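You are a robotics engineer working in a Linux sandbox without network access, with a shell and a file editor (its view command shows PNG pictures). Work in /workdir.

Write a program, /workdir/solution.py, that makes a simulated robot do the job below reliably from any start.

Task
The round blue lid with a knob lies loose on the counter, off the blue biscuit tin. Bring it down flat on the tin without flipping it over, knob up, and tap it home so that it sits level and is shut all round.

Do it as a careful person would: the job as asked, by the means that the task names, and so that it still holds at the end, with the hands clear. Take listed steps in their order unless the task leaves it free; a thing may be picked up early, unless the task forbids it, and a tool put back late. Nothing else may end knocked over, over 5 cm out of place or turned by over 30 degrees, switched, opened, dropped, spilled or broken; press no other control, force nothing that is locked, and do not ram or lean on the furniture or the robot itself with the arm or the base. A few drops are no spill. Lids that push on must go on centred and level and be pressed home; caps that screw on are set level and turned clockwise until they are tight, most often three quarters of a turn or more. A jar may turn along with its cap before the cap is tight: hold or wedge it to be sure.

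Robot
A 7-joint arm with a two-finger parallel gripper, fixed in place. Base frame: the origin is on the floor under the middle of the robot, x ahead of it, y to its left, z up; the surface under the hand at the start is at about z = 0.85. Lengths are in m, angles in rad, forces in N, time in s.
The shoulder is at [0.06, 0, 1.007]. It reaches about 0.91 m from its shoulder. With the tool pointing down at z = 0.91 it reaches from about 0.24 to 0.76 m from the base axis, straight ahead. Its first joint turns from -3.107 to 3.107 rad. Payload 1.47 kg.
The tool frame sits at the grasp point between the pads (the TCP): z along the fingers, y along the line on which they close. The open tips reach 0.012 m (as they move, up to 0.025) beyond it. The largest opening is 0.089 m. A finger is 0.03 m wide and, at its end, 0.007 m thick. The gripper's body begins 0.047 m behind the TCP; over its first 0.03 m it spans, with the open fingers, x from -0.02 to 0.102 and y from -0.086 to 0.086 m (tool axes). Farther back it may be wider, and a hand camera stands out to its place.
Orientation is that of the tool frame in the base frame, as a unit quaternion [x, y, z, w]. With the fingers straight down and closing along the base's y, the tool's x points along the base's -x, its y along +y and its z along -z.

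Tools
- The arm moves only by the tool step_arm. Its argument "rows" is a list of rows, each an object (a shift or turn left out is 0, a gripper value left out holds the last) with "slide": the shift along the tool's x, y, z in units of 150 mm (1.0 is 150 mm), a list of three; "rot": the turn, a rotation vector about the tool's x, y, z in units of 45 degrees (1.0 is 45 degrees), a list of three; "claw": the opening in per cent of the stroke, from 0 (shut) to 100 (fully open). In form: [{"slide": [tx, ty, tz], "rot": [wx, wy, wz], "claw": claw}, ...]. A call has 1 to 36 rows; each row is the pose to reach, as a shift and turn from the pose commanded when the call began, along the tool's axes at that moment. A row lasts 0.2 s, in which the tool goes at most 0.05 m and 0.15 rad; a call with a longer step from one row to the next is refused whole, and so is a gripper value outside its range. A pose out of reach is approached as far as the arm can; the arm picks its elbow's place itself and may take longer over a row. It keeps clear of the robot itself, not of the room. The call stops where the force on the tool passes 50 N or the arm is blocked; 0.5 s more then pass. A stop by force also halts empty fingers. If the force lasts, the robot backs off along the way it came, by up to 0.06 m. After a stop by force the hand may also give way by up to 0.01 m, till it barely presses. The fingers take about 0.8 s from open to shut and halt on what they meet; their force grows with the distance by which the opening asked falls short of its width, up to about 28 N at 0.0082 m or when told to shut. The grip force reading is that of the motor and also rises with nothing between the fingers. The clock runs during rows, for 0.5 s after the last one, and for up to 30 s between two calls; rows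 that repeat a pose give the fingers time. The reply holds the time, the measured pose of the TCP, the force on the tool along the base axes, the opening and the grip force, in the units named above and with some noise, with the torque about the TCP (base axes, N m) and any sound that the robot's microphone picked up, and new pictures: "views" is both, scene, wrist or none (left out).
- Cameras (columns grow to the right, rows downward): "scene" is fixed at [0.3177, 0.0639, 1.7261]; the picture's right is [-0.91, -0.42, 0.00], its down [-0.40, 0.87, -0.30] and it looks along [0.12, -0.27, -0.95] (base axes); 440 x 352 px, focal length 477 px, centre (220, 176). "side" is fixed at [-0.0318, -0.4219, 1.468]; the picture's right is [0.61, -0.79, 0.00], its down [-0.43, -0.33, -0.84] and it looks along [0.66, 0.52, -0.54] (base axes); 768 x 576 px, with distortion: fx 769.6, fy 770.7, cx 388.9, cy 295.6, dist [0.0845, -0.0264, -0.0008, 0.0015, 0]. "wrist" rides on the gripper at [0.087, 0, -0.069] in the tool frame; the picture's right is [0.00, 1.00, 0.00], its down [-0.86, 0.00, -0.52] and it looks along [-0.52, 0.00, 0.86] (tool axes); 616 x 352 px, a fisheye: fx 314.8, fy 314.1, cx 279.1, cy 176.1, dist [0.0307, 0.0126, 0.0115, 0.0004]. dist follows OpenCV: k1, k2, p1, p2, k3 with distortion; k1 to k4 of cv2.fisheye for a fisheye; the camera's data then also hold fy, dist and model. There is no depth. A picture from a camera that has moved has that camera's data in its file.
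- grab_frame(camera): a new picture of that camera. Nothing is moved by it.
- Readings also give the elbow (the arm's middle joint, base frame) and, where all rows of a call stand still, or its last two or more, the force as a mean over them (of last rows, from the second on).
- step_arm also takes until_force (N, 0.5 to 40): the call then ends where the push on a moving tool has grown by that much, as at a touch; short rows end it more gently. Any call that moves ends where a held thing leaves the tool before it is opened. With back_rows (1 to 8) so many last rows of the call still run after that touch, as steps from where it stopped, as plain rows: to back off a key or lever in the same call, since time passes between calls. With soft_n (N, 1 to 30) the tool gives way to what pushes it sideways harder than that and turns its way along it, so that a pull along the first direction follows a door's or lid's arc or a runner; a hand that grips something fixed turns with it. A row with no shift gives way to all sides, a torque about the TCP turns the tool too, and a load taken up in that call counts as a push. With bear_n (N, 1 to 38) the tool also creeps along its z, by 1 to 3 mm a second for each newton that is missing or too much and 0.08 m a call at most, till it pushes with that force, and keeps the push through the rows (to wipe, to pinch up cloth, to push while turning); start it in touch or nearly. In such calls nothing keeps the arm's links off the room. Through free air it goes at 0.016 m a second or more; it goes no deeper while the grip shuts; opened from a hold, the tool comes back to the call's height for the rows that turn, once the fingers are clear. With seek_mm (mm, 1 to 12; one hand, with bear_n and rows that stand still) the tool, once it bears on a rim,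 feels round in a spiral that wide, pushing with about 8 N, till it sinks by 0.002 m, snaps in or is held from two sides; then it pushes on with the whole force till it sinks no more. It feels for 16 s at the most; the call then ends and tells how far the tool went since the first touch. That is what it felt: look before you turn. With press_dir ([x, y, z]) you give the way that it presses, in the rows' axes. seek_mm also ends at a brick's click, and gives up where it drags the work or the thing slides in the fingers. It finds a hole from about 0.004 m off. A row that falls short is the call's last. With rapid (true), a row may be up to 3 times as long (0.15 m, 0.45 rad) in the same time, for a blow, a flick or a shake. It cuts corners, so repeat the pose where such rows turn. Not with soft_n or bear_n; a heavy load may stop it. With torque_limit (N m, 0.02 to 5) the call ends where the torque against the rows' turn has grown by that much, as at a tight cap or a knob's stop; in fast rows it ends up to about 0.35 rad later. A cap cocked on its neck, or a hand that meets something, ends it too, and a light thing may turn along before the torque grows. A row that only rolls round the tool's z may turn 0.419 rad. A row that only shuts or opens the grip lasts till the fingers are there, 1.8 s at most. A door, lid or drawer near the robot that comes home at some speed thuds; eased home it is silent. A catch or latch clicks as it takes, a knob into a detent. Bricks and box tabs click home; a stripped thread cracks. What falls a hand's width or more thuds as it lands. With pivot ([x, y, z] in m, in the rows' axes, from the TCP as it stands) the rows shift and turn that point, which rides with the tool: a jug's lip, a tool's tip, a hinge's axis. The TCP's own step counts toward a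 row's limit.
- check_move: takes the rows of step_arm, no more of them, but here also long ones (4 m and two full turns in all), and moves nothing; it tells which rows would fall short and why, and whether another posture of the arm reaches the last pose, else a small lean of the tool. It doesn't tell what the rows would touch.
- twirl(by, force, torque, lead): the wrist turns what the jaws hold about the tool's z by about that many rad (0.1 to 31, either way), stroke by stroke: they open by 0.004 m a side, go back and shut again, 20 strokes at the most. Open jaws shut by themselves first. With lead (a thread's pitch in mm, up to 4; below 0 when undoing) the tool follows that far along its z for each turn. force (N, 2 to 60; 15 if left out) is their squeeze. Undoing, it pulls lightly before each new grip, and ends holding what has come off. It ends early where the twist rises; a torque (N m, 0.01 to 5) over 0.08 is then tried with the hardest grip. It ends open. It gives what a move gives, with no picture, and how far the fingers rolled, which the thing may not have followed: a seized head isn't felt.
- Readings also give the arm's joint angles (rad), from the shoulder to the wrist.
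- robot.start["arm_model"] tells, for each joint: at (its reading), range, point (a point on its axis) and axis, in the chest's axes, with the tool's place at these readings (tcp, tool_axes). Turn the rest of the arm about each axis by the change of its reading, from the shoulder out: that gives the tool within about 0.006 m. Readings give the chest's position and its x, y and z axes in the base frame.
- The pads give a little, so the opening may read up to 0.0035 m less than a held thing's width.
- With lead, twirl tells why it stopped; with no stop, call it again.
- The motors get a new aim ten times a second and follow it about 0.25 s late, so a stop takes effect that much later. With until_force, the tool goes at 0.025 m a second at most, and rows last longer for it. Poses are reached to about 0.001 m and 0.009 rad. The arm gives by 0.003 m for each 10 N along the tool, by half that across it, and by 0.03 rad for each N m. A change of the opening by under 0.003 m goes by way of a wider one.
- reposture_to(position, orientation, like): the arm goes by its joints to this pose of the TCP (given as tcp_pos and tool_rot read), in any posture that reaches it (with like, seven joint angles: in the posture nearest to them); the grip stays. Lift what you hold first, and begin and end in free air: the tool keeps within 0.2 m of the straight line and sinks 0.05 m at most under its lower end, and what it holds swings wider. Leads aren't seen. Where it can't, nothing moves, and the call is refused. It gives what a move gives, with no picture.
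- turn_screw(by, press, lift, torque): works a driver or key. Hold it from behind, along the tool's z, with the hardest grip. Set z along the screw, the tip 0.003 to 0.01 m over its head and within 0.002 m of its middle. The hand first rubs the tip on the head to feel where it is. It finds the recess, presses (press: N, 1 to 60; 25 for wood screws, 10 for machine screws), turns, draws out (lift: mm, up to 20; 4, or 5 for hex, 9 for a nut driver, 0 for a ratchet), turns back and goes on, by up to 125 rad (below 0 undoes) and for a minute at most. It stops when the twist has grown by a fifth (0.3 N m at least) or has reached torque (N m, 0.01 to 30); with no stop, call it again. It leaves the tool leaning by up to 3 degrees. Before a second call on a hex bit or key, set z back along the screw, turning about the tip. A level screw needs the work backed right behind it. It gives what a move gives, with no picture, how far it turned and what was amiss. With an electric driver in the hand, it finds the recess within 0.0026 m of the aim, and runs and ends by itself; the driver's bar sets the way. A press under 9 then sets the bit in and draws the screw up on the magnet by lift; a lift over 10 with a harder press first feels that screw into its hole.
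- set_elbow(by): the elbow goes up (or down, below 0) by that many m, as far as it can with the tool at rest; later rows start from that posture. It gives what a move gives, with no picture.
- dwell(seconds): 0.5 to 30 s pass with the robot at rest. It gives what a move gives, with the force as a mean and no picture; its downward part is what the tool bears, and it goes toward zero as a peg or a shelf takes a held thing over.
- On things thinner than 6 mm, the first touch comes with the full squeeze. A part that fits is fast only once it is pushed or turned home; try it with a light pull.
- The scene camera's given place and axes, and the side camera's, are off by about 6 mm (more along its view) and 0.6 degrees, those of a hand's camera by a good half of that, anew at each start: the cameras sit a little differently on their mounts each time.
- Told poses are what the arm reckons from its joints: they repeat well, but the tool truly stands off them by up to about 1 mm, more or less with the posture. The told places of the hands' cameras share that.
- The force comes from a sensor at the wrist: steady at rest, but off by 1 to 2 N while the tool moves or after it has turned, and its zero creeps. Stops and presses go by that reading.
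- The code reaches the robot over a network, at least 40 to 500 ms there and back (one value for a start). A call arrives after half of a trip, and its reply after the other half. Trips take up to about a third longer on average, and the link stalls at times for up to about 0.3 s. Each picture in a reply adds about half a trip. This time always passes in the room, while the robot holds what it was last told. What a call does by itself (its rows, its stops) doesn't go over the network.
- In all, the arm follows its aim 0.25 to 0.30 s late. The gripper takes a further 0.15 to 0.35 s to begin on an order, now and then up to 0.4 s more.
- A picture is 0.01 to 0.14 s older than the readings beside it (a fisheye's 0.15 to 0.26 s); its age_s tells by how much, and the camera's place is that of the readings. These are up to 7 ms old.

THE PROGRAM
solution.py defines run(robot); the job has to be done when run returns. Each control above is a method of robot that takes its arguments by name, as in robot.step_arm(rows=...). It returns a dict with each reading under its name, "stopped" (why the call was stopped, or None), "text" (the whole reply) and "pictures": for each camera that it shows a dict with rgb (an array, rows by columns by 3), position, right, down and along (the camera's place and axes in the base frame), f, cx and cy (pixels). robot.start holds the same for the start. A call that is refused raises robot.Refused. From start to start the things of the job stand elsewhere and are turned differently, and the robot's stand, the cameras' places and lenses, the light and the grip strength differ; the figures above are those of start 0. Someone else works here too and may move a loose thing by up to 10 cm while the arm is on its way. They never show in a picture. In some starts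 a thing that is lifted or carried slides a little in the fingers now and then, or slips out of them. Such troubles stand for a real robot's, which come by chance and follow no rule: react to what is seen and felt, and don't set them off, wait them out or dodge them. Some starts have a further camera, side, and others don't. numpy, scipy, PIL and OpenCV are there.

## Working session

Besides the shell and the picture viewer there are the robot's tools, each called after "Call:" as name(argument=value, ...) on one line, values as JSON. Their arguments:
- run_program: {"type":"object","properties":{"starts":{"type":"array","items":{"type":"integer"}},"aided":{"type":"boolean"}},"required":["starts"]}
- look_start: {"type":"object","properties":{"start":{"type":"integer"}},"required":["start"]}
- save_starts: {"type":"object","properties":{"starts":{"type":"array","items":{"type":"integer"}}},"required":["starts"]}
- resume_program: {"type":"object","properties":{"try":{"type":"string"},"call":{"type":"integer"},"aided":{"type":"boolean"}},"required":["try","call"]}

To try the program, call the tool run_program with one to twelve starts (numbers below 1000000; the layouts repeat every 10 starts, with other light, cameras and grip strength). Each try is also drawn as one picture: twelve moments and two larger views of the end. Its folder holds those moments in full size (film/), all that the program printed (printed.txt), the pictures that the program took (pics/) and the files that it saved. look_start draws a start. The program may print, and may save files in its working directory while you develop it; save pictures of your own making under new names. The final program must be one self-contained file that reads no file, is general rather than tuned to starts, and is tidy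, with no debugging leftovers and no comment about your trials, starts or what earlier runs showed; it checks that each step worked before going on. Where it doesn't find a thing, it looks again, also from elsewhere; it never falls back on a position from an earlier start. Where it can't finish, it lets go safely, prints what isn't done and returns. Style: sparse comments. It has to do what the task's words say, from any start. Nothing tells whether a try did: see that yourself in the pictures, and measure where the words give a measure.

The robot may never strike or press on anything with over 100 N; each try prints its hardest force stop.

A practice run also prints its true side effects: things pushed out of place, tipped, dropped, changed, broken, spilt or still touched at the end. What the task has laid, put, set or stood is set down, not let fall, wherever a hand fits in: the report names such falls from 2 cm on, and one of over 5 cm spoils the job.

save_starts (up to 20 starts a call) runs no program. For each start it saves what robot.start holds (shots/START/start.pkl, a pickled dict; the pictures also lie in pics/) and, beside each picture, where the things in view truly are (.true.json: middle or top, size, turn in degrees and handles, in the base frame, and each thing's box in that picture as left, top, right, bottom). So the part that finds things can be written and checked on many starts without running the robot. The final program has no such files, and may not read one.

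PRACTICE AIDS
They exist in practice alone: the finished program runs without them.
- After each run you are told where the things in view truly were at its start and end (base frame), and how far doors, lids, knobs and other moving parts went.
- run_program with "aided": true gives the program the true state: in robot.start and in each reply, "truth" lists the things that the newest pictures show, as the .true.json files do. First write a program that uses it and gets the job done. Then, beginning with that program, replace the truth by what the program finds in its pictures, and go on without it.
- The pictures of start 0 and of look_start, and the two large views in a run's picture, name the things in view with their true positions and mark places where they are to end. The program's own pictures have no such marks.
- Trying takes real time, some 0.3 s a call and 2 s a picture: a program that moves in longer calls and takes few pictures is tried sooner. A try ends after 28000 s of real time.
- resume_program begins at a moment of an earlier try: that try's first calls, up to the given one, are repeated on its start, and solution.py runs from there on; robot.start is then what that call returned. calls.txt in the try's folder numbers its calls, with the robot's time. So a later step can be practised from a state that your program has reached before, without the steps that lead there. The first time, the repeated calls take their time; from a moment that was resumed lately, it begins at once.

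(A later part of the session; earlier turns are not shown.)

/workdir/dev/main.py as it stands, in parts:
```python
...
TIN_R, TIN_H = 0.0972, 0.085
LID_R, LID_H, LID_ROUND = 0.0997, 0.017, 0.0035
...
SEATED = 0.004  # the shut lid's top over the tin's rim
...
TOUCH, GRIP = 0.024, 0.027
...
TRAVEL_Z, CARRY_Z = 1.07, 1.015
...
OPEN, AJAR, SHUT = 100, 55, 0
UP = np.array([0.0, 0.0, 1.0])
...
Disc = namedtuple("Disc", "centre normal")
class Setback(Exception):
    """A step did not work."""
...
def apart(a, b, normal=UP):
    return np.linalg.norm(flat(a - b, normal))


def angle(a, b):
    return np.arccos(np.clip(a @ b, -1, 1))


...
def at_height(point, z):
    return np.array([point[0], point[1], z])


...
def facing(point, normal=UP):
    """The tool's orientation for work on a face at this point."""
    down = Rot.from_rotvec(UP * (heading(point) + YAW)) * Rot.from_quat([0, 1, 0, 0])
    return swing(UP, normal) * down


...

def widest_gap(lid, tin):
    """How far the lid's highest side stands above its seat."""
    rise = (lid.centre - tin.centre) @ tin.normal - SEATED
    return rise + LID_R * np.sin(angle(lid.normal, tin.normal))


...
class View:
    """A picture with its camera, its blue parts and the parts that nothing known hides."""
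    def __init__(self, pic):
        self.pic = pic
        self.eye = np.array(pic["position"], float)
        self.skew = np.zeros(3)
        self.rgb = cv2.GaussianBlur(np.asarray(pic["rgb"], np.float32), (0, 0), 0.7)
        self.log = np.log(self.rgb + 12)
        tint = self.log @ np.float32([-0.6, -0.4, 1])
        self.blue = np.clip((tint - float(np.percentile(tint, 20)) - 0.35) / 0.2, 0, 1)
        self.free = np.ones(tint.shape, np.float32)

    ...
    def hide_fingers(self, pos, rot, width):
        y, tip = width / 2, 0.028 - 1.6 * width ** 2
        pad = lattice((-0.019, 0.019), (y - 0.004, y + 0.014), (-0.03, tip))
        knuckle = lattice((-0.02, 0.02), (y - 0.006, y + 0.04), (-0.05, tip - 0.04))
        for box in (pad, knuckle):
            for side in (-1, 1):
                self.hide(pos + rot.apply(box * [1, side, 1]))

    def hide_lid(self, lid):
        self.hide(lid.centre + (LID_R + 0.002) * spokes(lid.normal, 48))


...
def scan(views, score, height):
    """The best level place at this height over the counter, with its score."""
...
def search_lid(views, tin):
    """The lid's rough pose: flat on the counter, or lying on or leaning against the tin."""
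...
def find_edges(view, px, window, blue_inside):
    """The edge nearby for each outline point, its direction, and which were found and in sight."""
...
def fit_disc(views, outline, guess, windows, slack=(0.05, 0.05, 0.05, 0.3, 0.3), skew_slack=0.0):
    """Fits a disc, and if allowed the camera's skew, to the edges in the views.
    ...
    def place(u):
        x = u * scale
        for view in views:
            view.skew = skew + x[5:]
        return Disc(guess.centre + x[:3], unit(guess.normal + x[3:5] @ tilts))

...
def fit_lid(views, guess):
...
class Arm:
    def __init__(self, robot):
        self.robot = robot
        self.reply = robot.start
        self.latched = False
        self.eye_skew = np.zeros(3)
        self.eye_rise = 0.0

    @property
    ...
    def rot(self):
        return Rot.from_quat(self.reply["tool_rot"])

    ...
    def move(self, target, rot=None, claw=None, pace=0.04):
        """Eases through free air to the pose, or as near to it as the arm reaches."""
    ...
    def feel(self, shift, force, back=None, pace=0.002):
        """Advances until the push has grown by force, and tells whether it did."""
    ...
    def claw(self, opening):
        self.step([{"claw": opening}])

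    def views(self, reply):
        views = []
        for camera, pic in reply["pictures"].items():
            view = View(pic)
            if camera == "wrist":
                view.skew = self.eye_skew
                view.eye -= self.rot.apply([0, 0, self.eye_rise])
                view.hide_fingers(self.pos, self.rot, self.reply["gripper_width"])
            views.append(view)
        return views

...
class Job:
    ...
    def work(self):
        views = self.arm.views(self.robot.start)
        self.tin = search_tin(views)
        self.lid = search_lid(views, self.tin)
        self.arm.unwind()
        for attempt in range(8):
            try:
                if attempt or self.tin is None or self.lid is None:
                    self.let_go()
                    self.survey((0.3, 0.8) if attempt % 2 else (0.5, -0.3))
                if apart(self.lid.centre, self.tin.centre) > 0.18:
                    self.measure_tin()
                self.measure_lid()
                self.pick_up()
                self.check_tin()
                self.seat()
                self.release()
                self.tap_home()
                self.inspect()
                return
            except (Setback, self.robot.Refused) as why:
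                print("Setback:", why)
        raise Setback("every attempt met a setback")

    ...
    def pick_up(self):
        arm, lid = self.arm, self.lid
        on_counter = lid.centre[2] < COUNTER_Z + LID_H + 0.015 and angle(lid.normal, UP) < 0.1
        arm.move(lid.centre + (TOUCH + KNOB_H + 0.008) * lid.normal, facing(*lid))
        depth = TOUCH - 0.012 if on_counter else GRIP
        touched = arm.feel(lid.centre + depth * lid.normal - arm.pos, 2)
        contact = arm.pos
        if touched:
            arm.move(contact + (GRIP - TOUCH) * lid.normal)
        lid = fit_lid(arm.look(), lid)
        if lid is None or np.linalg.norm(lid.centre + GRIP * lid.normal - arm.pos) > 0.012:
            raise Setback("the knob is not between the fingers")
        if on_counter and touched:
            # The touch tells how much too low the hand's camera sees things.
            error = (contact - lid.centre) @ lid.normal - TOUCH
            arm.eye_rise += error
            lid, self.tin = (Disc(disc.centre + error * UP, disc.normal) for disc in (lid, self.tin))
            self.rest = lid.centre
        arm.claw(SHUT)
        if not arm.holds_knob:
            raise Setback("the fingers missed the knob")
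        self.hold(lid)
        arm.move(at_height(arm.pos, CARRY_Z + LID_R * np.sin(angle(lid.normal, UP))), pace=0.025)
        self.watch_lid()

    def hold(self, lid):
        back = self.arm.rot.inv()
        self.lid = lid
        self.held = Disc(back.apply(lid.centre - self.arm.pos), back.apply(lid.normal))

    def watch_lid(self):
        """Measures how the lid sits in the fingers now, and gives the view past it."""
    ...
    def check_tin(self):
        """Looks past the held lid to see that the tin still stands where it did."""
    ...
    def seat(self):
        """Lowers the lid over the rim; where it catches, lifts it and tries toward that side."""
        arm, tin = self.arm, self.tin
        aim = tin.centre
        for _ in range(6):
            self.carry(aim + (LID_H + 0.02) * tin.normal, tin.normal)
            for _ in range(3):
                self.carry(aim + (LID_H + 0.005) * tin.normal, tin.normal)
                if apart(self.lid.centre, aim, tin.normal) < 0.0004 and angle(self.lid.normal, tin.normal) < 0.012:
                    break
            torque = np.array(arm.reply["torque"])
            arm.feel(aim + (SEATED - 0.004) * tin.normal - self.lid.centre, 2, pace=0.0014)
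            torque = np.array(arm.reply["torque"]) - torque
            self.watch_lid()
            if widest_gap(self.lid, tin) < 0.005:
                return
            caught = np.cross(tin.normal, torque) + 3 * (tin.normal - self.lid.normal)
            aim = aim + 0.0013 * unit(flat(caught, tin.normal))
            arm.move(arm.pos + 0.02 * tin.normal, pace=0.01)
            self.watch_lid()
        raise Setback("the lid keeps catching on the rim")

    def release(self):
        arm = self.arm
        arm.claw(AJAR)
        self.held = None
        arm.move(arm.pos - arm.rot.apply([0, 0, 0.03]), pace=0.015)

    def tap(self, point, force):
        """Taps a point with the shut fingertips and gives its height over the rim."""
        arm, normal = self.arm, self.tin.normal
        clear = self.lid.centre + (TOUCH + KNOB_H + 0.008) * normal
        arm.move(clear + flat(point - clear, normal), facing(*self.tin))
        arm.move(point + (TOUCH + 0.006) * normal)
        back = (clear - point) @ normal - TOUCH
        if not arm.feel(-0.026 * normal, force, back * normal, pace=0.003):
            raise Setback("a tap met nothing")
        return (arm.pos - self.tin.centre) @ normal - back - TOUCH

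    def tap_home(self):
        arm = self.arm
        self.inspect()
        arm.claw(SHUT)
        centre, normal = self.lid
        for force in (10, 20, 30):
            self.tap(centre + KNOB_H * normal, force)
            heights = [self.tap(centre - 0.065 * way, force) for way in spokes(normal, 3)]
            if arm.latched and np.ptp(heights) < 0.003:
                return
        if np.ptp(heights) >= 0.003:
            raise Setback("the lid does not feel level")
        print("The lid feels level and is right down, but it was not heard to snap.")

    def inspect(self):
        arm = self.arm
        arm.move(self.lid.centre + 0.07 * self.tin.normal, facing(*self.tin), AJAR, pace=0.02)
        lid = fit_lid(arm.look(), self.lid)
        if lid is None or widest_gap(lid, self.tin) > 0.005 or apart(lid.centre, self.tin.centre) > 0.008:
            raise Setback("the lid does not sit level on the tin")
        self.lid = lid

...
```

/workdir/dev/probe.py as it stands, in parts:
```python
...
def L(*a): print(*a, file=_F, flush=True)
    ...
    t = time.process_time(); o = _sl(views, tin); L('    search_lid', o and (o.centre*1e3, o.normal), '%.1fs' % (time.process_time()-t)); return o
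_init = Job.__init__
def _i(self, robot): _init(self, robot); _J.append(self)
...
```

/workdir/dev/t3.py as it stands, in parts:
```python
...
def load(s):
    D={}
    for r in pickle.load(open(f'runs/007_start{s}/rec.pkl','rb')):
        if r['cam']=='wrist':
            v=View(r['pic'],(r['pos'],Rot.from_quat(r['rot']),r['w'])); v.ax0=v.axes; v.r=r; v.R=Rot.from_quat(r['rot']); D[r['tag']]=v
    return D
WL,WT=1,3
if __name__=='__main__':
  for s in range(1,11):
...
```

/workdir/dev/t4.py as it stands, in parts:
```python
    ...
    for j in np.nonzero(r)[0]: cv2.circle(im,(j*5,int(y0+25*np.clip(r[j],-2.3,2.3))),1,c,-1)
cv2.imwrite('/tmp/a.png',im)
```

```bash
cd /workdir; grep -v '  pic' runs/009_start10/log.txt | head -52 | cut -c1-200; grep -B3 -A2 'the force on the tool [^c]' runs/009_start16/log.txt | cut -c1-200| head; grep 'tap UF' runs/009_start16/log.txt | cut -c1-170
```

```text
    scan  tin_score 3 1.26 [480. -30. 935.]
    scan  lid_score 3 1.57 [ 540. -240.  867.]
    search_lid (array([ 540., -240.,  867.]), array([0., 0., 1.])) 0.2s
2.4   [ 354.   -60.  1090.4] F [-0.2, 0.0, 0.1] T [0.0, -0.02, 0.01] w 0.0888    
8.0   [ 353.8  -61.1 1089.8] F [-0.1, -1.1, -2.1] T [0.17, -0.02, 0.01] w 0.0888    [-0.208, -0.602, 0.005, 2.229, -0.002, 1.513, -2.241]
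9.4 measure_tin  [ 419.2  -46.2 1055.2] F [-0.3, -1.0, -1.6] T [0.16, -0.05, 0.01] w 0.0888    
    fit#0 measure_tin rim 1 [475.92 -23.62 935.64] [0.17 0.01] sup 0.90 0.99
11.0 measure_tin  [ 481.4    4.5 1055. ] F [0.1, -1.2, -1.8] T [0.18, 0.0, 0.0] w 0.0888    
12.7 measure_tin  [476.3 -24.5 972.4] F [-0.1, -1.2, -1.5] T [0.19, -0.03, 0.0] w 0.0888    
    fit#1 measure_tin rim 3 [479.66 -20.61 936.82] [ 0.1 -0.5] sup 0.67 0.98
14.3 measure_tin  [ 475.5  -24.4 1035.4] F [0.1, -1.2, -1.6] T [0.19, 0.0, 0.01] w 0.0888    
16.7 measure_lid  [ 516.4 -224.4 1016.1] F [-0.2, -1.8, -2.3] T [0.29, -0.03, 0.01] w 0.0888    
    fit#2 measure_lid lid 1 [ 543.98 -236.87  868.86] [-0.36  0.23] sup 0.96 0.96
18.5 measure_lid  [ 543.7 -237.2  938.8] F [-0.3, -1.5, -2.4] T [0.23, -0.04, 0.01] w 0.0489    
    fit#3 measure_lid lid 2 [ 543.87 -236.99  868.93] [-0.01  0.07] sup 0.64 0.95
19.8 pick_up  [ 543.6 -236.7  917.6] F [-0.1, -1.8, -2.2] T [0.28, -0.02, 0.01] w 0.0489    
23.5 pick_up UF [ 544.1 -237.2  891.7] F [-0.1, 0.6, 0.4] T [-0.08, -0.01, -0.01] w 0.0489 stopped in row 16: the force on the tool changed b   [-0.318, 0.305, -0.152, 1.878, 0.056, 0.962, -2.278]
24.5 pick_up  [ 544.  -237.   894.7] F [-0.1, 0.2, 0.1] T [-0.03, 0.0, -0.01] w 0.0489    
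    fit#4 pick_up lid 1 [ 543.51 -237.75  868.88] [-0.21 -0.3 ] sup 0.34 0.68
26.1 pick_up  [ 544.  -237.   894.8] F [0.0, -0.1, -0.1] T [-0.03, 0.02, -0.03] w 0.0204    
28.5 pick_up  [ 543.8 -237.7 1015.7] F [-0.1, 0.3, -1.3] T [-0.05, -0.01, -0.01] w 0.0204    
    fit#5 pick_up/watch_lid lid 1 [ 547.81 -236.72  989.15] [-0.36  0.31] sup 0.47 0.95
31.9 check_tin/carry  [ 414.8  -91.5 1014.3] F [0.0, 0.5, -0.3] T [-0.07, 0.01, -0.01] w 0.0204    
    fit#6 check_tin/carry/watch_lid lid 1 [418.87 -89.09 987.16] [-0.06 -0.47] sup 0.46 0.95
33.5 check_tin/carry  [ 451.8  -64.8 1014.5] F [0.2, 0.4, -0.6] T [-0.05, 0.03, -0.01] w 0.0204    
    fit#7 check_tin/carry/watch_lid lid 1 [455.44 -62.16 987.6 ] [-0.11  0.22] sup 0.46 0.93
    fit#8 check_tin rim 2 [479.12 -20.28 935.62] [ 0.1 -0.5] sup 0.14 0.96
35.2 seat/carry  [ 475.5  -23.9 1000.3] F [-0.1, 0.6, -0.5] T [-0.09, -0.01, -0.01] w 0.0204    
    fit#9 seat/carry/watch_lid lid 1 [479.24 -21.66 973.41] [ 0.35 -0.87] sup 0.46 0.95
36.4 seat/carry  [476.1 -23.4 983.8] F [0.2, 0.7, -0.8] T [-0.11, 0.03, -0.01] w 0.0204    
    fit#10 seat/carry/watch_lid lid 1 [479.57 -20.92 957.09] [ 0.28 -0.36] sup 0.46 0.92
40.1 seat UF [476.2 -23.2 967.3] F [-0.1, 0.0, -0.2] T [0.01, -0.02, 0.02] w 0.0204 stopped in row 15: the force on the tool changed b   [-0.113, -0.164, 0.054, 2.217, 0.014, 1.1, -2.255]
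    fit#11 seat/watch_lid lid 1 [480.01 -20.77 940.42] [ 0.2  -0.37] sup 0.46 0.92
41.5 release  [476.  -23.2 967.2] F [0.2, -0.1, 0.4] T [0.01, 0.03, 0.01] w 0.0483    
42.9 release  [476.1 -23.2 997.8] F [0.0, -0.4, 0.4] T [0.06, -0.01, 0.0] w 0.0483    
44.1 tap_home/inspect  [ 480.3  -21.1 1009.7] F [-0.2, -0.1, 0.4] T [0.02, -0.03, 0.0] w 0.0483    
    fit#12 tap_home/inspect lid 1 [479.97 -20.3  940.07] [-0.26 -0.24] sup 0.61 0.91
45.8 tap_home  [ 480.2  -21.1 1009.6] F [-0.1, 0.1, 0.2] T [-0.01, -0.02, 0.01] w 0.0    
46.8 tap_home/tap  [479.5 -21.2 989.7] F [0.1, -0.1, 0.2] T [0.01, 0.02, 0.01] w 0.0    
47.8 tap_home/tap  [480.6 -20.  986.3] F [0.2, -0.2, 0.5] T [0.03, 0.03, 0.01] w 0.0    
50.2 tap_home/tap UF [480.4 -20.1 988. ] F [-0.2, 0.1, 0.2] T [-0.02, -0.04, 0.0] w 0.0  snap  [-0.103, -0.175, 0.049, 2.168, 0.016, 1.15, -2.25]
51.8 let_go/release  [480.5 -20.1 988.2] F [-0.4, 0.4, 0.1] T [-0.05, -0.07, -0.01] w 0.0483    
53.4 let_go/release  [ 480.3  -20.7 1017.7] F [-0.3, -0.1, 0.1] T [0.02, -0.05, -0.01] w 0.0483    
54.6 let_go  [ 480.3  -20.7 1070. ] F [-0.1, 0.0, -0.1] T [0.01, -0.01, 0.0] w 0.0483    
56.8 survey  [ 346.1   88.  1090.4] F [-0.1, 0.4, 0.5] T [-0.06, -0.03, -0.01] w 0.0885    
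58.9 survey  [ 269.   215.7 1090.6] F [-0.3, 1.3, 1.5] T [-0.19, -0.03, -0.01] w 0.0885    
    scan survey lid_score 4 1.65 [480. -30. 867.]
    search_lid (array([479.66, -30.61, 950.64]), array([0.16, 0.  , 0.99])) 1.5s
63.9 measure_lid  [ 452.1  -25.9 1070.2] F [-0.2, 0.1, -0.3] T [-0.02, -0.04, 0.0] w 0.0885    
    fit#13 measure_lid lid 1 [479.71 -20.05 939.35] [-0.28 -0.31] sup 0.98 1.01
65.4 measure_lid  [ 478.9  -20.2 1009.5] F [-0.3, 0.1, 0.4] T [0.0, -0.04, -0.01] w 0.0483    
    fit#14 measure_lid lid 2 [479.65 -20.1  939.55] [-0.44 -0.33] sup 0.62 0.93
315.9 tap_home  [ 702.7  -37.5 1011.1] F [-0.1, 0.0, 0.0] T [0.01, -0.02, 0.0] w 0.0    
317.3 tap_home/tap  [703.1 -38.5 991.2] F [0.1, 0.2, 0.2] T [-0.02, 0.01, 0.0] w 0.0    
318.6 tap_home/tap  [701.8 -38.  988.5] F [0.0, 0.1, 0.2] T [-0.02, -0.01, 0.0] w 0.0    
320.9 tap_home/tap UF [702.9 -36.9 981.4] F [0.0, 0.0, 0.1] T [-0.03, 0.01, -0.01] w 0.0 stopped in row 7: the force on the tool passed its snap  [-0.122, 0.628, 0.103, 1.127, -0.061, 1.377, -2.204]
322.7 tap_home/tap  [636.7 -38.8 990.2] F [0.0, 0.1, -0.1] T [-0.02, 0.01, 0.0] w 0.0    
324.1 tap_home/tap  [638.  -37.5 970.8] F [-0.1, 0.3, -0.2] T [-0.05, -0.01, 0.0] w 0.0    
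73.0 tap_home/tap UF [694.7 -39.2 988.3] F [-0.4, 0.0, -0.2] T [-0.01, -0.05, -0.01] w 0.0  snap  [-0.166, 0.595, 0.164, 1.166, -0.098, 1.377, -2.187]
135.0 tap_home/tap UF [698.4 -39.3 989.8] F [-0.1, 0.0, -0.3] T [0.0, -0.01, 0.0] w 0.0    [-0.155, 0.616, 0.154, 1.126, -0.096, 1.4, -2.196]
197.5 tap_home/tap UF [699.2 -37.3 989.5] F [0.1, 0.1, 0.2] T [-0.01, 0.02, 0.0] w 0.0    [-0.138, 0.62, 0.129, 1.117, -0.079, 1.403, -2.201]
259.9 tap_home/tap UF [701.7 -37.6 989. ] F [0.3, 0.4, 0.1] T [-0.06, 0.05, 0.0] w 0.0    [-0.126, 0.628, 0.112, 1.107, -0.07, 1.401, -2.203]
320.9 tap_home/tap UF [702.9 -36.9 981.4] F [0.0, 0.0, 0.1] T [-0.03, 0.01, -0.01] w 0.0 stopped in row 7: the force on the tool passed its snap  [-0.122, 0.628, 0.103, 1
327.1 tap_home/tap UF [638.2 -37.3 987.4] F [-0.1, 0.0, -0.6] T [0.01, -0.01, 0.0] w 0.0    [-0.159, 0.354, 0.117, 1.527, -0.047, 1.251, -2.218]
393.1 tap_home/tap UF [708.9 -37.  989.6] F [0.5, 0.2, -0.1] T [-0.02, 0.08, -0.01] w 0.0    [-0.113, 0.67, 0.103, 1.035, -0.073, 1.433, -2.204]
459.1 tap_home/tap UF [708.9 -36.8 989.3] F [-0.2, -0.2, -0.3] T [0.03, -0.02, 0.01] w 0.0    [-0.115, 0.67, 0.105, 1.037, -0.066, 1.431, -2.21]
526.5 tap_home/tap UF [708.  -38.1 988.6] F [0.0, -0.1, -0.2] T [0.02, -0.01, -0.01] w 0.0  snap  [-0.117, 0.663, 0.099, 1.049, -0.061, 1.424, -2.213]
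```

```bash
cd /workdir; sed -n '30,42p' runs/009_start10/calls.txt | cut -c1-260; grep -rh -i 'touch\|back' runs/00[3-6]*/printed.txt | grep -i 'row' | head -3 | cut -c1-400; cat > dev/show.py <<'E'
import sys,pickle; sys.path.insert(0,'dev')
import main
from main import *
def views(r):
    V=[]
    for pic,eye,skew,free in r['views']:
        v=View(pic); v.eye=eye.copy(); v.skew=skew; v.free=free.astype(np.float32); V.append(v)
    return V
def refit(r):
    V=views(r); return V,fit_disc(V,getattr(main,r['kind']),Disc(*r['guess']),*r['a'],**r['k'])
if __name__=='__main__':
    ims=[]
    for a in sys.argv[1:]:
        d,ks=a.split(':'); R=pickle.load(open(f'runs/{d}/rec.pkl','rb'))
        for k in ks.split(','):
            r=R[int(k)]; V,o=refit(r); print(a,k,r['who'],(o[0].centre*1e3).round(1),np.degrees(o[0].normal[:2]).round(2),np.round(o[1:],2))
            for v in V[-2:]:
                im=255*(v.pic['rgb']/255)**.6; im=im*(.6+.4*v.free[...,None])+v.blue[...,None]*[0,40,0]; im=np.ascontiguousarray(np.clip(im,0,255).astype(np.uint8)[...,::-1])
                px=getattr(main,r['kind'])(v,o[0]); e,n,f,vis=find_edges(v,px,5,r['kind'][0]=='l')
                for p,q,ff,vv in zip(px,e,f,vis):
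                    if vv: cv2.circle(im,tuple(np.round(p).astype(int)),1,(0,255,0) if ff and np.linalg.norm(p-q)<1.5 else (0,255,255) if ff else (0,0,255),-1)
                ims.append(cv2.putText(im,d[4:]+':'+k,(3,14),0,.5,(0,255,255)))
    c=2 if len(ims)<5 else 3
    ims+=[ims[0]*0]*(-len(ims)%c)
    cv2.imwrite('/tmp/a.png',np.vstack([np.hstack(ims[i:i+c]) for i in range(0,len(ims),c)]))
E
python dev/show.py 009_start10:4,8 009_start16:4,8
```

```text
30 40.2 s grab_frame
31 41.5 s step_arm
32 42.9 s step_arm
33 44.1 s step_arm
34 44.2 s grab_frame
35 45.8 s step_arm
36 46.8 s step_arm
37 47.8 s step_arm
38 50.2 s step_arm
39 51.8 s step_arm
40 53.4 s step_arm
41 54.6 s step_arm
42 56.8 s step_arm
touch t 61.9 [0.4776, -0.025, 0.9801] [-0.004  0.    -0.004] F [-0.5, 0.0, 0.4] T [-0.01, -0.05, -0.01] w 0.0 16.0 stopped in row 17: []
009_start10:4,8 4 pick_up [ 543.5 -237.8  868.9] [-0.21 -0.3 ] [0.34 0.68]
009_start10:4,8 8 check_tin [479.1 -20.3 935.6] [ 0.1 -0.5] [0.14 0.96]
009_start16:4,8 4 pick_up [ 639.7 -336.2  869. ] [-0.13  0.05] [0.51 0.9 ]
009_start16:4,8 8 check_tin [695.1 -39.5 937. ] [-0.3   0.19] [0.16 0.96]
```

View /tmp/a.png

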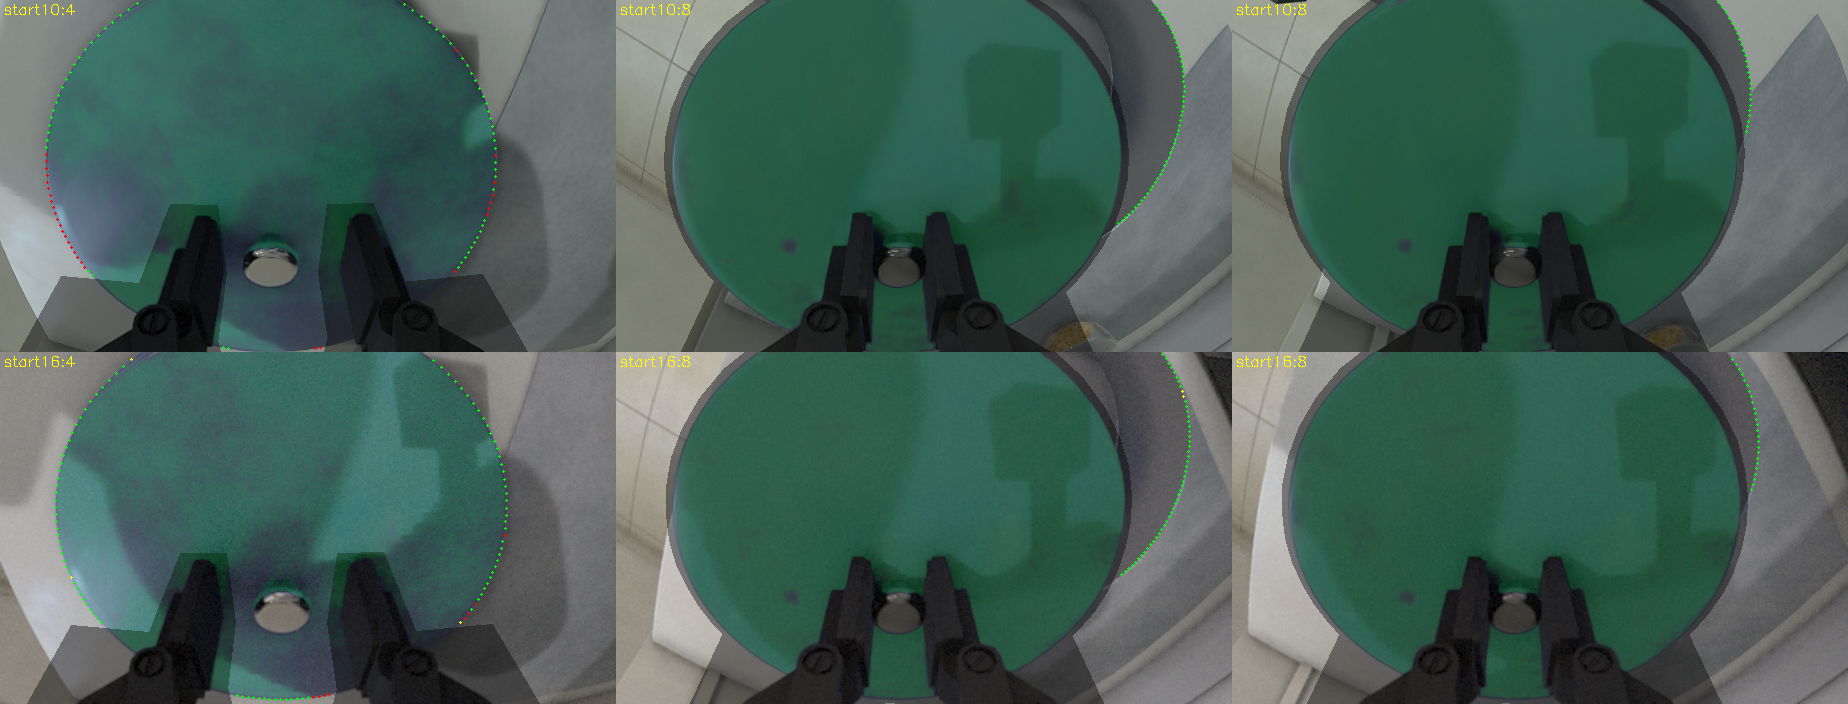

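```bash
cd /workdir; cat > dev/t7.py <<'E'
import sys,pickle; sys.path.insert(0,'dev')
from main import *
np.set_printoptions(suppress=True,linewidth=200,precision=2)
for s in range(1,11):
  o=[]
  for r in pickle.load(open(f'runs/007_start{s}/rec.pkl','rb')):
    if r['tag'] in('pre','tinC'):
        v=View(r['pic']); v.hide_fingers(r['pos'],Rot.from_quat(r['rot']),r['w']); f0=v.free>0
        for off in (12,3):
            t=np.log(cv2.GaussianBlur(v.rgb,(0,0),1)+off)@[-.6,-.4,1]; t-=np.percentile(t[v.rgb.mean(-1)>35],15) if off==3 else np.percentile(t,20)
            if r['tag']=='pre':
                if off==12:
                    l=fit_lid([v],Disc(r['pos']-[0,0,.028],UP)); v.hide_lid(l)
                face=cv2.erode((f0&(v.free==0)).astype(np.uint8),np.ones((15,15)))>0
                o+=[np.percentile(t[face],[2,15,50]),np.percentile(t[v.free>0],[50,98])]
            else: o+=[np.percentile(t[f0],[50,95])]
  print(s,*o)
E
python dev/t7.py
```

```text
1 [0.03 0.16] [0.04 0.21] [0.3  0.47 0.53] [0.01 0.04] [0.44 0.61 0.69] [0.06 0.1 ]
2 [0.07 0.2 ] [0.1  0.26] [0.31 0.5  0.55] [0.   0.07] [0.41 0.6  0.67] [0.03 0.1 ]
3 [0.03 0.16] [0.05 0.2 ] [0.24 0.45 0.5 ] [0.   0.06] [0.35 0.6  0.66] [0.06 0.12]
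4 [0.07 0.19] [0.1  0.24] [0.25 0.48 0.54] [-0.    0.06] [0.36 0.64 0.71] [0.06 0.13]
5 [0.05 0.15] [0.08 0.21] [0.31 0.47 0.54] [0.01 0.04] [0.42 0.62 0.69] [0.05 0.09]
6 [0.06 0.17] [0.07 0.21] [0.1  0.47 0.53] [0.   0.07] [0.14 0.59 0.65] [0.04 0.12]
7 [0.05 0.17] [0.07 0.21] [0.09 0.45 0.53] [0.   0.07] [0.12 0.55 0.64] [0.03 0.09]
8 [0.05 0.15] [0.09 0.21] [0.12 0.46 0.55] [0.   0.06] [0.16 0.59 0.71] [0.04 0.1 ]
9 [0.05 0.16] [0.09 0.23] [0.16 0.45 0.54] [0.   0.06] [0.21 0.58 0.68] [0.03 0.1 ]
10 [0.07 0.18] [0.14 0.27] [0.16 0.45 0.53] [0.   0.05] [0.21 0.6  0.7 ] [0.04 0.08]
```

```bash
cd /workdir; python - <<'E'
s=open('dev/main.py').read()
def rep(a,b):
    global s
    assert s.count(a)==1,a
    s=s.replace(a,b)
rep('''        tint = self.log @ np.float32([-0.6, -0.4, 1])
        self.blue = np.clip((tint - float(np.percentile(tint, 20)) - 0.35) / 0.2, 0, 1)
''','''        tint = np.log(cv2.GaussianBlur(self.rgb, (0, 0), 0.7) + 4) @ np.float32([-0.6, -0.4, 1])
        self.blue = np.clip((tint - float(np.percentile(tint, 20)) - 0.3) / 0.2, 0, 1)
''')
rep('''        self.eye_rise = 0.0
''','''        self.eye_shift = np.zeros(3)
''')
rep("view.eye -= self.rot.apply([0, 0, self.eye_rise])","view.eye += self.rot.apply(self.eye_shift)")
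rep('''            # The touch tells how much too low the hand's camera sees things.
            error = (contact - lid.centre) @ lid.normal - TOUCH
            arm.eye_rise += error
            lid, self.tin = (Disc(disc.centre + error * UP, disc.normal) for disc in (lid, self.tin))
            self.rest = lid.centre
        arm.claw(SHUT)
        if not arm.holds_knob:
            raise Setback("the fingers missed the knob")
        self.hold(lid)
        arm.move(at_height(arm.pos, CARRY_Z + LID_R * np.sin(angle(lid.normal, UP))), pace=0.025)
        self.watch_lid()
''','''            self.rest = lid.centre
            self.watch_lid()
            depth = TOUCH + (arm.pos - contact) @ lid.normal
            self.correct_camera(([0, 0, depth] - self.held.centre) * [0, 1, 1])
        arm.move(at_height(arm.pos, CARRY_Z + LID_R * np.sin(angle(lid.normal, UP))), pace=0.025)
        self.watch_lid()

    def correct_camera(self, error):
        """Takes out what the fingers show of the error in the hand camera's place."""
        self.arm.eye_shift += error
        self.held = Disc(self.held.centre + error, self.held.normal)
        self.tin = Disc(self.tin.centre + facing(self.tin.centre).apply(error), self.tin.normal)
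''')
rep('''        if on_counter and touched:
''','''        arm.claw(SHUT)
        if not arm.holds_knob:
            raise Setback("the fingers missed the knob")
        self.hold(lid)
        if on_counter and touched:
''')
rep('''        if not arm.feel(-0.026 * normal, force, back * normal, pace=0.003):
            raise Setback("a tap met nothing")
        return (arm.pos - self.tin.centre) @ normal - back - TOUCH
''','''        arm.feel(-0.026 * normal, force, back * normal)
        return (arm.pos - self.tin.centre) @ normal - back - TOUCH
''')
rep("for force in (10, 20, 30):","for force in (9, 18, 30):")
rep('''                self.pick_up()
                self.check_tin()
                self.seat()
                self.release()
''','''                if not seated(self.lid, self.tin):
                    self.pick_up()
                    self.check_tin()
                    self.seat()
                    self.release()
''')
rep('''def widest_gap(lid, tin):
    """How far the lid's highest side stands above its seat."""
    rise = (lid.centre - tin.centre) @ tin.normal - SEATED
    return rise + LID_R * np.sin(angle(lid.normal, tin.normal))
''','''def seated(lid, tin):
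    """Whether the lid's skirt is down over the rim all round."""
    rise = (lid.centre - tin.centre) @ tin.normal - SEATED
    widest_gap = abs(rise) + LID_R * np.sin(angle(lid.normal, tin.normal))
    return widest_gap < 0.005 and apart(lid.centre, tin.centre) < 0.02
''')
rep("if widest_gap(self.lid, tin) < 0.005:","if seated(self.lid, tin):")
rep("if lid is None or widest_gap(lid, self.tin) > 0.005 or apart(lid.centre, self.tin.centre) > 0.008:","if lid is None or not seated(lid, self.tin):")
open('dev/main.py','w').write(s)
s=open('dev/probe.py').read()
rep("_init = Job.__init__","""_tap = Job.tap
def tap(self, *a):
    h = _tap(self, *a); L('    height %.1f' % (h*1e3), [l for l in self.arm.reply['text'].split('\\n') if 'row' in l]); return h
Job.tap = tap
_init = Job.__init__""")
open('dev/probe.py','w').write(s)
E
cat dev/main.py dev/probe.py > solution.py
cat > dev/t5.py <<'E'
import sys,pickle,json,time; sys.path.insert(0,'dev')
from main import *
class R: pass
LID=[(.54,-.24),(.54,-.24),(.59,-.29),(.59,-.24),(.64,-.24),(.64,-.29),(.64,-.34),(.54,-.29),(.59,-.34),(.59,-.34)]
o=[]
for s in range(40):
    r=R(); r.start=pickle.load(open(f'shots/{s}/start.pkl','rb')); del r.start['pictures']['side']
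    T={t['name']:t for t in json.load(open(f'shots/{s}/pics/000_scene.true.json'))['things']}
    V=Arm(r).views(r.start); a,t=scan(V,tin_score,TIN_H); b,l=scan(V,lid_score,LID_H); l=search_lid(V,t)
    o.append('%d: %.2f %2.0f | %.2f %2.0f'%(s,a,1e3*apart(t.centre,np.array(T['biscuit tin']['centre'])),b,1e3*apart(l.centre,np.r_[LID[s%10],0])))
for i in range(0,40,5): print('   '.join(o[i:i+5]))
E
python dev/t5.py
```

```text
0: 0.73  6 | 1.14  0   1: 1.31  7 | 1.66  0   2: 0.77  5 | 1.04  0   3: 1.17  1 | 1.86  0   4: 0.80  7 | 1.76 10
5: 0.86  2 | 1.46  0   6: 0.71  5 | 1.86  0   7: 0.61  9 | 1.29 10   8: 0.79 10 | 1.51  0   9: 1.15 14 | 1.54 10
10: 0.69  6 | 0.98 10   11: 1.11  7 | 1.34 14   12: 0.82  7 | 1.71 10   13: 1.08 10 | 0.94 10   14: 0.49 17 | 1.72 10
15: 0.81  2 | 1.46 14   16: 0.72  5 | 1.77 10   17: 1.04  9 | 1.80  0   18: 0.73 18 | 1.71 14   19: 0.92  1 | 1.37  0
20: 1.23  9 | 1.23 14   21: 0.90  7 | 1.50  0   22: 1.03 14 | 1.28 10   23: 0.65  1 | 1.42 10   24: 0.78  9 | 1.76  0
25: 0.92  2 | 1.54 10   26: 0.69 19 | 1.83 10   27: 0.78 11 | 1.60 10   28: 0.60  8 | 1.83 10   29: 1.25 13 | 1.36 14
30: 1.13 14 | 1.45 10   31: 1.26  7 | 1.68 10   32: 0.95  5 | 1.48 10   33: 1.32  9 | 1.67  0   34: 1.04  9 | 1.26 10
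35: 0.54 12 | 1.85  0   36: 1.05  9 | 1.42  0   37: 1.02  9 | 1.69 10   38: 0.71  2 | 1.53  0   39: 1.18 14 | 1.55 22
```

Call:
run_program(starts=[2,7,9,14,15,18], aided=true)

```text
start 2: the program ran to its end; ended at 85 s after 58 calls; force stops 0; side effects: none; picture: runs/010_start2/film.png
truly, at the start (base frame, m): biscuit tin middle [0.574, -0.003, 0.892], turned 121.0 degrees; lid middle [0.59, -0.29, 0.867], turned -90.0 degrees
truly, at the end (base frame, m): biscuit tin middle [0.574, -0.003, 0.892], turned 121.0 degrees; lid middle [0.574, -0.003, 0.938], turned -62.0 degrees; microwave high power button middle [0.695, 0.203, 1.043], slid to -0.0 (shut 0.0, open 0.001); microwave 10 s button middle [0.695, 0.21, 0.994], slid to -0.0 (shut 0.0, open 0.001); microwave medium power button middle [0.695, 0.231, 1.043], slid to -0.0 (shut 0.0, open 0.001); microwave start button middle [0.695, 0.21, 0.961], slid to -0.0 (shut 0.0, open 0.001); microwave low power button middle [0.695, 0.259, 1.043], slid to -0.0 (shut 0.0, open 0.001); microwave 1 min button middle [0.695, 0.252, 0.994], slid to -0.0 (shut 0.0, open 0.001); microwave stop button middle [0.695, 0.252, 0.961], slid to -0.0 (shut 0.0, open 0.001)
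truly, parts that move: microwave high power button slides from 0 (shut) to 1 (open) mm: -0 at the start, -0 to -0 on the way, -0 at the end; microwave 10 s button slides from 0 (shut) to 1 (open) mm: -0 at the start, -0 to -0 on the way, -0 at the end; microwave start button slides from 0 (shut) to 1 (open) mm: -0 at the start, -0 to -0 on the way, -0 at the end; microwave medium power button slides from 0 (shut) to 1 (open) mm: -0 at the start, -0 to -0 on the way, -0 at the end; microwave 1 min button slides from 0 (shut) to 1 (open) mm: -0 at the start, -0 to -0 on the way, -0 at the end; microwave low power button slides from 0 (shut) to 1 (open) mm: -0 at the start, -0 to -0 on the way, -0 at the end; microwave stop button slides from 0 (shut) to 1 (open) mm: -0 at the start, -0 to -0 on the way, -0 at the end; microwave door turns from 0 (shut) to 100 (open) degrees: 0 at the start, 0 to 0 on the way, 0 at the end
The lid is on the tin, level and tapped home.
t 85.0 latched True

start 7: the program ran to its end; ended at 86 s after 58 calls; force stops 0; side effects: none; picture: runs/010_start7/film.png
truly, at the start (base frame, m): biscuit tin middle [0.522, 0.013, 0.892], turned 95.0 degrees; microwave high power button middle [0.645, 0.203, 1.043], slid to -0.0 (shut 0.0, open 0.001); microwave medium power button middle [0.645, 0.231, 1.043], slid to -0.0 (shut 0.0, open 0.001); microwave 10 s button middle [0.645, 0.21, 0.994], slid to -0.0 (shut 0.0, open 0.001); lid middle [0.54, -0.29, 0.867], turned -90.0 degrees; microwave low power button middle [0.645, 0.259, 1.043], slid to -0.0 (shut 0.0, open 0.001); microwave start button middle [0.645, 0.21, 0.961], slid to -0.0 (shut 0.0, open 0.001)
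truly, at the end (base frame, m): biscuit tin middle [0.522, 0.013, 0.892], turned 95.0 degrees; lid middle [0.522, 0.013, 0.938], turned -58.0 degrees; microwave high power button middle [0.645, 0.203, 1.043], slid to -0.0 (shut 0.0, open 0.001); microwave 10 s button middle [0.645, 0.21, 0.994], slid to -0.0 (shut 0.0, open 0.001); microwave start button middle [0.645, 0.21, 0.961], slid to -0.0 (shut 0.0, open 0.001); microwave low power button middle [0.645, 0.259, 1.043], slid to -0.0 (shut 0.0, open 0.001); microwave 1 min button middle [0.645, 0.252, 0.994], slid to -0.0 (shut 0.0, open 0.001); microwave stop button middle [0.645, 0.252, 0.961], slid to -0.0 (shut 0.0, open 0.001)
truly, parts that move: microwave high power button slides from 0 (shut) to 1 (open) mm: -0 at the start, -0 to -0 on the way, -0 at the end; microwave medium power button slides from 0 (shut) to 1 (open) mm: -0 at the start, -0 to -0 on the way, -0 at the end; microwave 10 s button slides from 0 (shut) to 1 (open) mm: -0 at the start, -0 to -0 on the way, -0 at the end; microwave low power button slides from 0 (shut) to 1 (open) mm: -0 at the start, -0 to -0 on the way, -0 at the end; microwave start button slides from 0 (shut) to 1 (open) mm: -0 at the start, -0 to -0 on the way, -0 at the end; microwave 1 min button slides from 0 (shut) to 1 (open) mm: -0 at the start, -0 to -0 on the way, -0 at the end; microwave stop button slides from 0 (shut) to 1 (open) mm: -0 at the start, -0 to -0 on the way, -0 at the end; microwave door turns from 0 (shut) to 100 (open) degrees: 0 at the start, 0 to 0 on the way, 0 at the end
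The lid is on the tin, level and tapped home.
t 85.9 latched True

start 9: the program ran to its end; ended at 710 s after 508 calls; force stops 13, the hardest at 58 N; side effects: biscuit tin was pushed out of place; microwave high was pressed out of turn; picture: runs/010_start9/film.png
truly, at the start (base frame, m): biscuit tin middle [0.671, -0.029, 0.894], turned -171.0 degrees; lid middle [0.59, -0.34, 0.867], turned -90.0 degrees; microwave high power button middle [0.695, 0.153, 1.043], slid to -0.0 (shut 0.0, open 0.001); microwave 10 s button middle [0.695, 0.16, 0.994], slid to -0.0 (shut 0.0, open 0.001); microwave medium power button middle [0.695, 0.181, 1.043], slid to -0.0 (shut 0.0, open 0.001); microwave start button middle [0.695, 0.16, 0.961], slid to -0.0 (shut 0.0, open 0.001)
truly, at the end (base frame, m): biscuit tin middle [0.805, 0.024, 0.894], turned -168.0 degrees; microwave high power button middle [0.706, 0.146, 1.043], slid to -0.0 (shut 0.0, open 0.001); microwave medium power button middle [0.706, 0.174, 1.043], slid to -0.0 (shut 0.0, open 0.001); microwave 10 s button middle [0.706, 0.153, 0.994], slid to -0.0 (shut 0.0, open 0.001); microwave start button middle [0.706, 0.153, 0.961], slid to -0.0 (shut 0.0, open 0.001); microwave low power button middle [0.705, 0.202, 1.043], slid to -0.0 (shut 0.0, open 0.001); microwave 1 min button middle [0.705, 0.195, 0.994], slid to -0.0 (shut 0.0, open 0.001); microwave stop button middle [0.705, 0.195, 0.961], slid to -0.0 (shut 0.0, open 0.001)
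truly, parts that move: microwave high power button slides from 0 (shut) to 1 (open) mm: -0 at the start, -0 to -0 on the way, -0 at the end; microwave 10 s button slides from 0 (shut) to 1 (open) mm: -0 at the start, -0 to -0 on the way, -0 at the end; microwave medium power button slides from 0 (shut) to 1 (open) mm: -0 at the start, -0 to -0 on the way, -0 at the end; microwave start button slides from 0 (shut) to 1 (open) mm: -0 at the start, -0 to -0 on the way, -0 at the end; microwave low power button slides from 0 (shut) to 1 (open) mm: -0 at the start, -0 to -0 on the way, -0 at the end; microwave 1 min button slides from 0 (shut) to 1 (open) mm: -0 at the start, -0 to -0 on the way, -0 at the end; microwave stop button slides from 0 (shut) to 1 (open) mm: -0 at the start, -0 to -0 on the way, -0 at the end; microwave door turns from 0 (shut) to 100 (open) degrees: 0 at the start, 0 to 0 on the way, 0 at the end
Setback: a move was stopped in row 8: the held thing left the tool; the commanded pose is now the measured one
Setback: a move was stopped in row 9: the held thing left the tool; the commanded pose is now the measured one
Setback: a move was stopped in row 2: the force on the tool passed its limit at 50 N (the readings are from after the stop); the commanded pose is now the measured one
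Setback: a move was stopped in row 6: the force on the tool passed its limit at 54 N (the readings are from after the stop); the commanded pose is now the measured one
Setback: the lid keeps catching on the rim
Setback: the lid keeps catching on the rim
Setback: a move was stopped in row 9: the held thing left the tool; the commanded pose is now the measured one
Setback: the lid does not feel level
Not done: the lid is not shut on the tin, as every attempt met a setback.
t 709.5 latched True

start 14: the program ran to its end; ended at 115 s after 85 calls; force stops 0; side effects: none; picture: runs/010_start14/film.png
truly, at the start (base frame, m): biscuit tin middle [0.643, 0.006, 0.893], turned 7.0 degrees
truly, at the end (base frame, m): biscuit tin middle [0.647, 0.006, 0.893], turned 6.0 degrees; lid middle [0.646, 0.006, 0.939], turned -54.0 degrees
truly, parts that move: microwave high power button slides from 0 (shut) to 1 (open) mm: -0 at the start, -0 to -0 on the way, -0 at the end; microwave 10 s button slides from 0 (shut) to 1 (open) mm: -0 at the start, -0 to -0 on the way, -0 at the end; microwave start button slides from 0 (shut) to 1 (open) mm: -0 at the start, -0 to -0 on the way, -0 at the end; microwave medium power button slides from 0 (shut) to 1 (open) mm: -0 at the start, -0 to -0 on the way, -0 at the end; microwave 1 min button slides from 0 (shut) to 1 (open) mm: -0 at the start, -0 to -0 on the way, -0 at the end; microwave low power button slides from 0 (shut) to 1 (open) mm: -0 at the start, -0 to -0 on the way, -0 at the end; microwave stop button slides from 0 (shut) to 1 (open) mm: -0 at the start, -0 to -0 on the way, -0 at the end
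Setback: a move was stopped in row 9: the held thing left the tool; the commanded pose is now the measured one
The lid is on the tin, level and tapped home.
t 114.6 latched True

start 15: the program ran to its end; ended at 111 s after 70 calls; force stops 0; side effects: none; picture: runs/010_start15/film.png
truly, at the start (base frame, m): biscuit tin middle [0.64, 0.012, 0.893], turned 54.0 degrees; microwave low power button middle [0.745, 0.259, 1.043], slid to -0.0 (shut 0.0, open 0.001); microwave medium power button middle [0.745, 0.231, 1.043], slid to -0.0 (shut 0.0, open 0.001); microwave high power button middle [0.745, 0.203, 1.043], slid to -0.0 (shut 0.0, open 0.001); microwave 1 min button middle [0.745, 0.252, 0.994], slid to -0.0 (shut 0.0, open 0.001); microwave 10 s button middle [0.745, 0.21, 0.994], slid to -0.0 (shut 0.0, open 0.001); microwave stop button middle [0.745, 0.252, 0.961], slid to -0.0 (shut 0.0, open 0.001); microwave start button middle [0.745, 0.21, 0.961], slid to -0.0 (shut 0.0, open 0.001)
truly, at the end (base frame, m): biscuit tin middle [0.659, 0.014, 0.893], turned 54.0 degrees; lid middle [0.658, 0.015, 0.94], turned -62.0 degrees; microwave high power button middle [0.745, 0.203, 1.043], slid to -0.0 (shut 0.0, open 0.001); microwave 10 s button middle [0.745, 0.21, 0.994], slid to -0.0 (shut 0.0, open 0.001)
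truly, parts that move: microwave low power button slides from 0 (shut) to 1 (open) mm: -0 at the start, -0 to -0 on the way, -0 at the end; microwave medium power button slides from 0 (shut) to 1 (open) mm: -0 at the start, -0 to -0 on the way, -0 at the end; microwave high power button slides from 0 (shut) to 1 (open) mm: -0 at the start, -0 to -0 on the way, -0 at the end; microwave 1 min button slides from 0 (shut) to 1 (open) mm: -0 at the start, -0 to -0 on the way, -0 at the end; microwave 10 s button slides from 0 (shut) to 1 (open) mm: -0 at the start, -0 to -0 on the way, -0 at the end; microwave stop button slides from 0 (shut) to 1 (open) mm: -0 at the start, -0 to -0 on the way, -0 at the end; microwave start button slides from 0 (shut) to 1 (open) mm: -0 at the start, -0 to -0 on the way, -0 at the end; microwave door turns from 0 (shut) to 100 (open) degrees: 0 at the start, 0 to 0 on the way, 0 at the end
The lid is on the tin, level and tapped home.
t 111.0 latched True

start 18: the program ran to its end; ended at 180 s after 108 calls; force stops 0; side effects: none; picture: runs/010_start18/film.png
truly, at the start (base frame, m): biscuit tin middle [0.64, -0.112, 0.894], turned -92.0 degrees
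truly, at the end (base frame, m): biscuit tin middle [0.645, -0.114, 0.894], turned -91.0 degrees; lid middle [0.645, -0.114, 0.94], turned -76.0 degrees; microwave high power button middle [0.695, 0.153, 1.043], slid to -0.0 (shut 0.0, open 0.001); microwave 10 s button middle [0.695, 0.16, 0.994], slid to -0.0 (shut 0.0, open 0.001); microwave medium power button middle [0.695, 0.181, 1.043], slid to -0.0 (shut 0.0, open 0.001); microwave start button middle [0.695, 0.16, 0.961], slid to -0.0 (shut 0.0, open 0.001); microwave low power button middle [0.695, 0.209, 1.043], slid to -0.0 (shut 0.0, open 0.001); microwave 1 min button middle [0.695, 0.202, 0.994], slid to -0.0 (shut 0.0, open 0.001); microwave stop button middle [0.695, 0.202, 0.961], slid to -0.0 (shut 0.0, open 0.001)
truly, parts that move: microwave high power button slides from 0 (shut) to 1 (open) mm: -0 at the start, -0 to -0 on the way, -0 at the end; microwave 10 s button slides from 0 (shut) to 1 (open) mm: -0 at the start, -0 to -0 on the way, -0 at the end; microwave medium power button slides from 0 (shut) to 1 (open) mm: -0 at the start, -0 to -0 on the way, -0 at the end; microwave start button slides from 0 (shut) to 1 (open) mm: -0 at the start, -0 to -0 on the way, -0 at the end; microwave 1 min button slides from 0 (shut) to 1 (open) mm: -0 at the start, -0 to -0 on the way, -0 at the end; microwave low power button slides from 0 (shut) to 1 (open) mm: -0 at the start, -0 to -0 on the way, -0 at the end; microwave stop button slides from 0 (shut) to 1 (open) mm: -0 at the start, -0 to -0 on the way, -0 at the end
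Setback: a move was stopped in row 9: the held thing left the tool; the commanded pose is now the measured one
Setback: a move was stopped in row 8: the held thing left the tool; the commanded pose is now the measured one
The lid is on the tin, level and tapped home.
t 179.9 latched True
```

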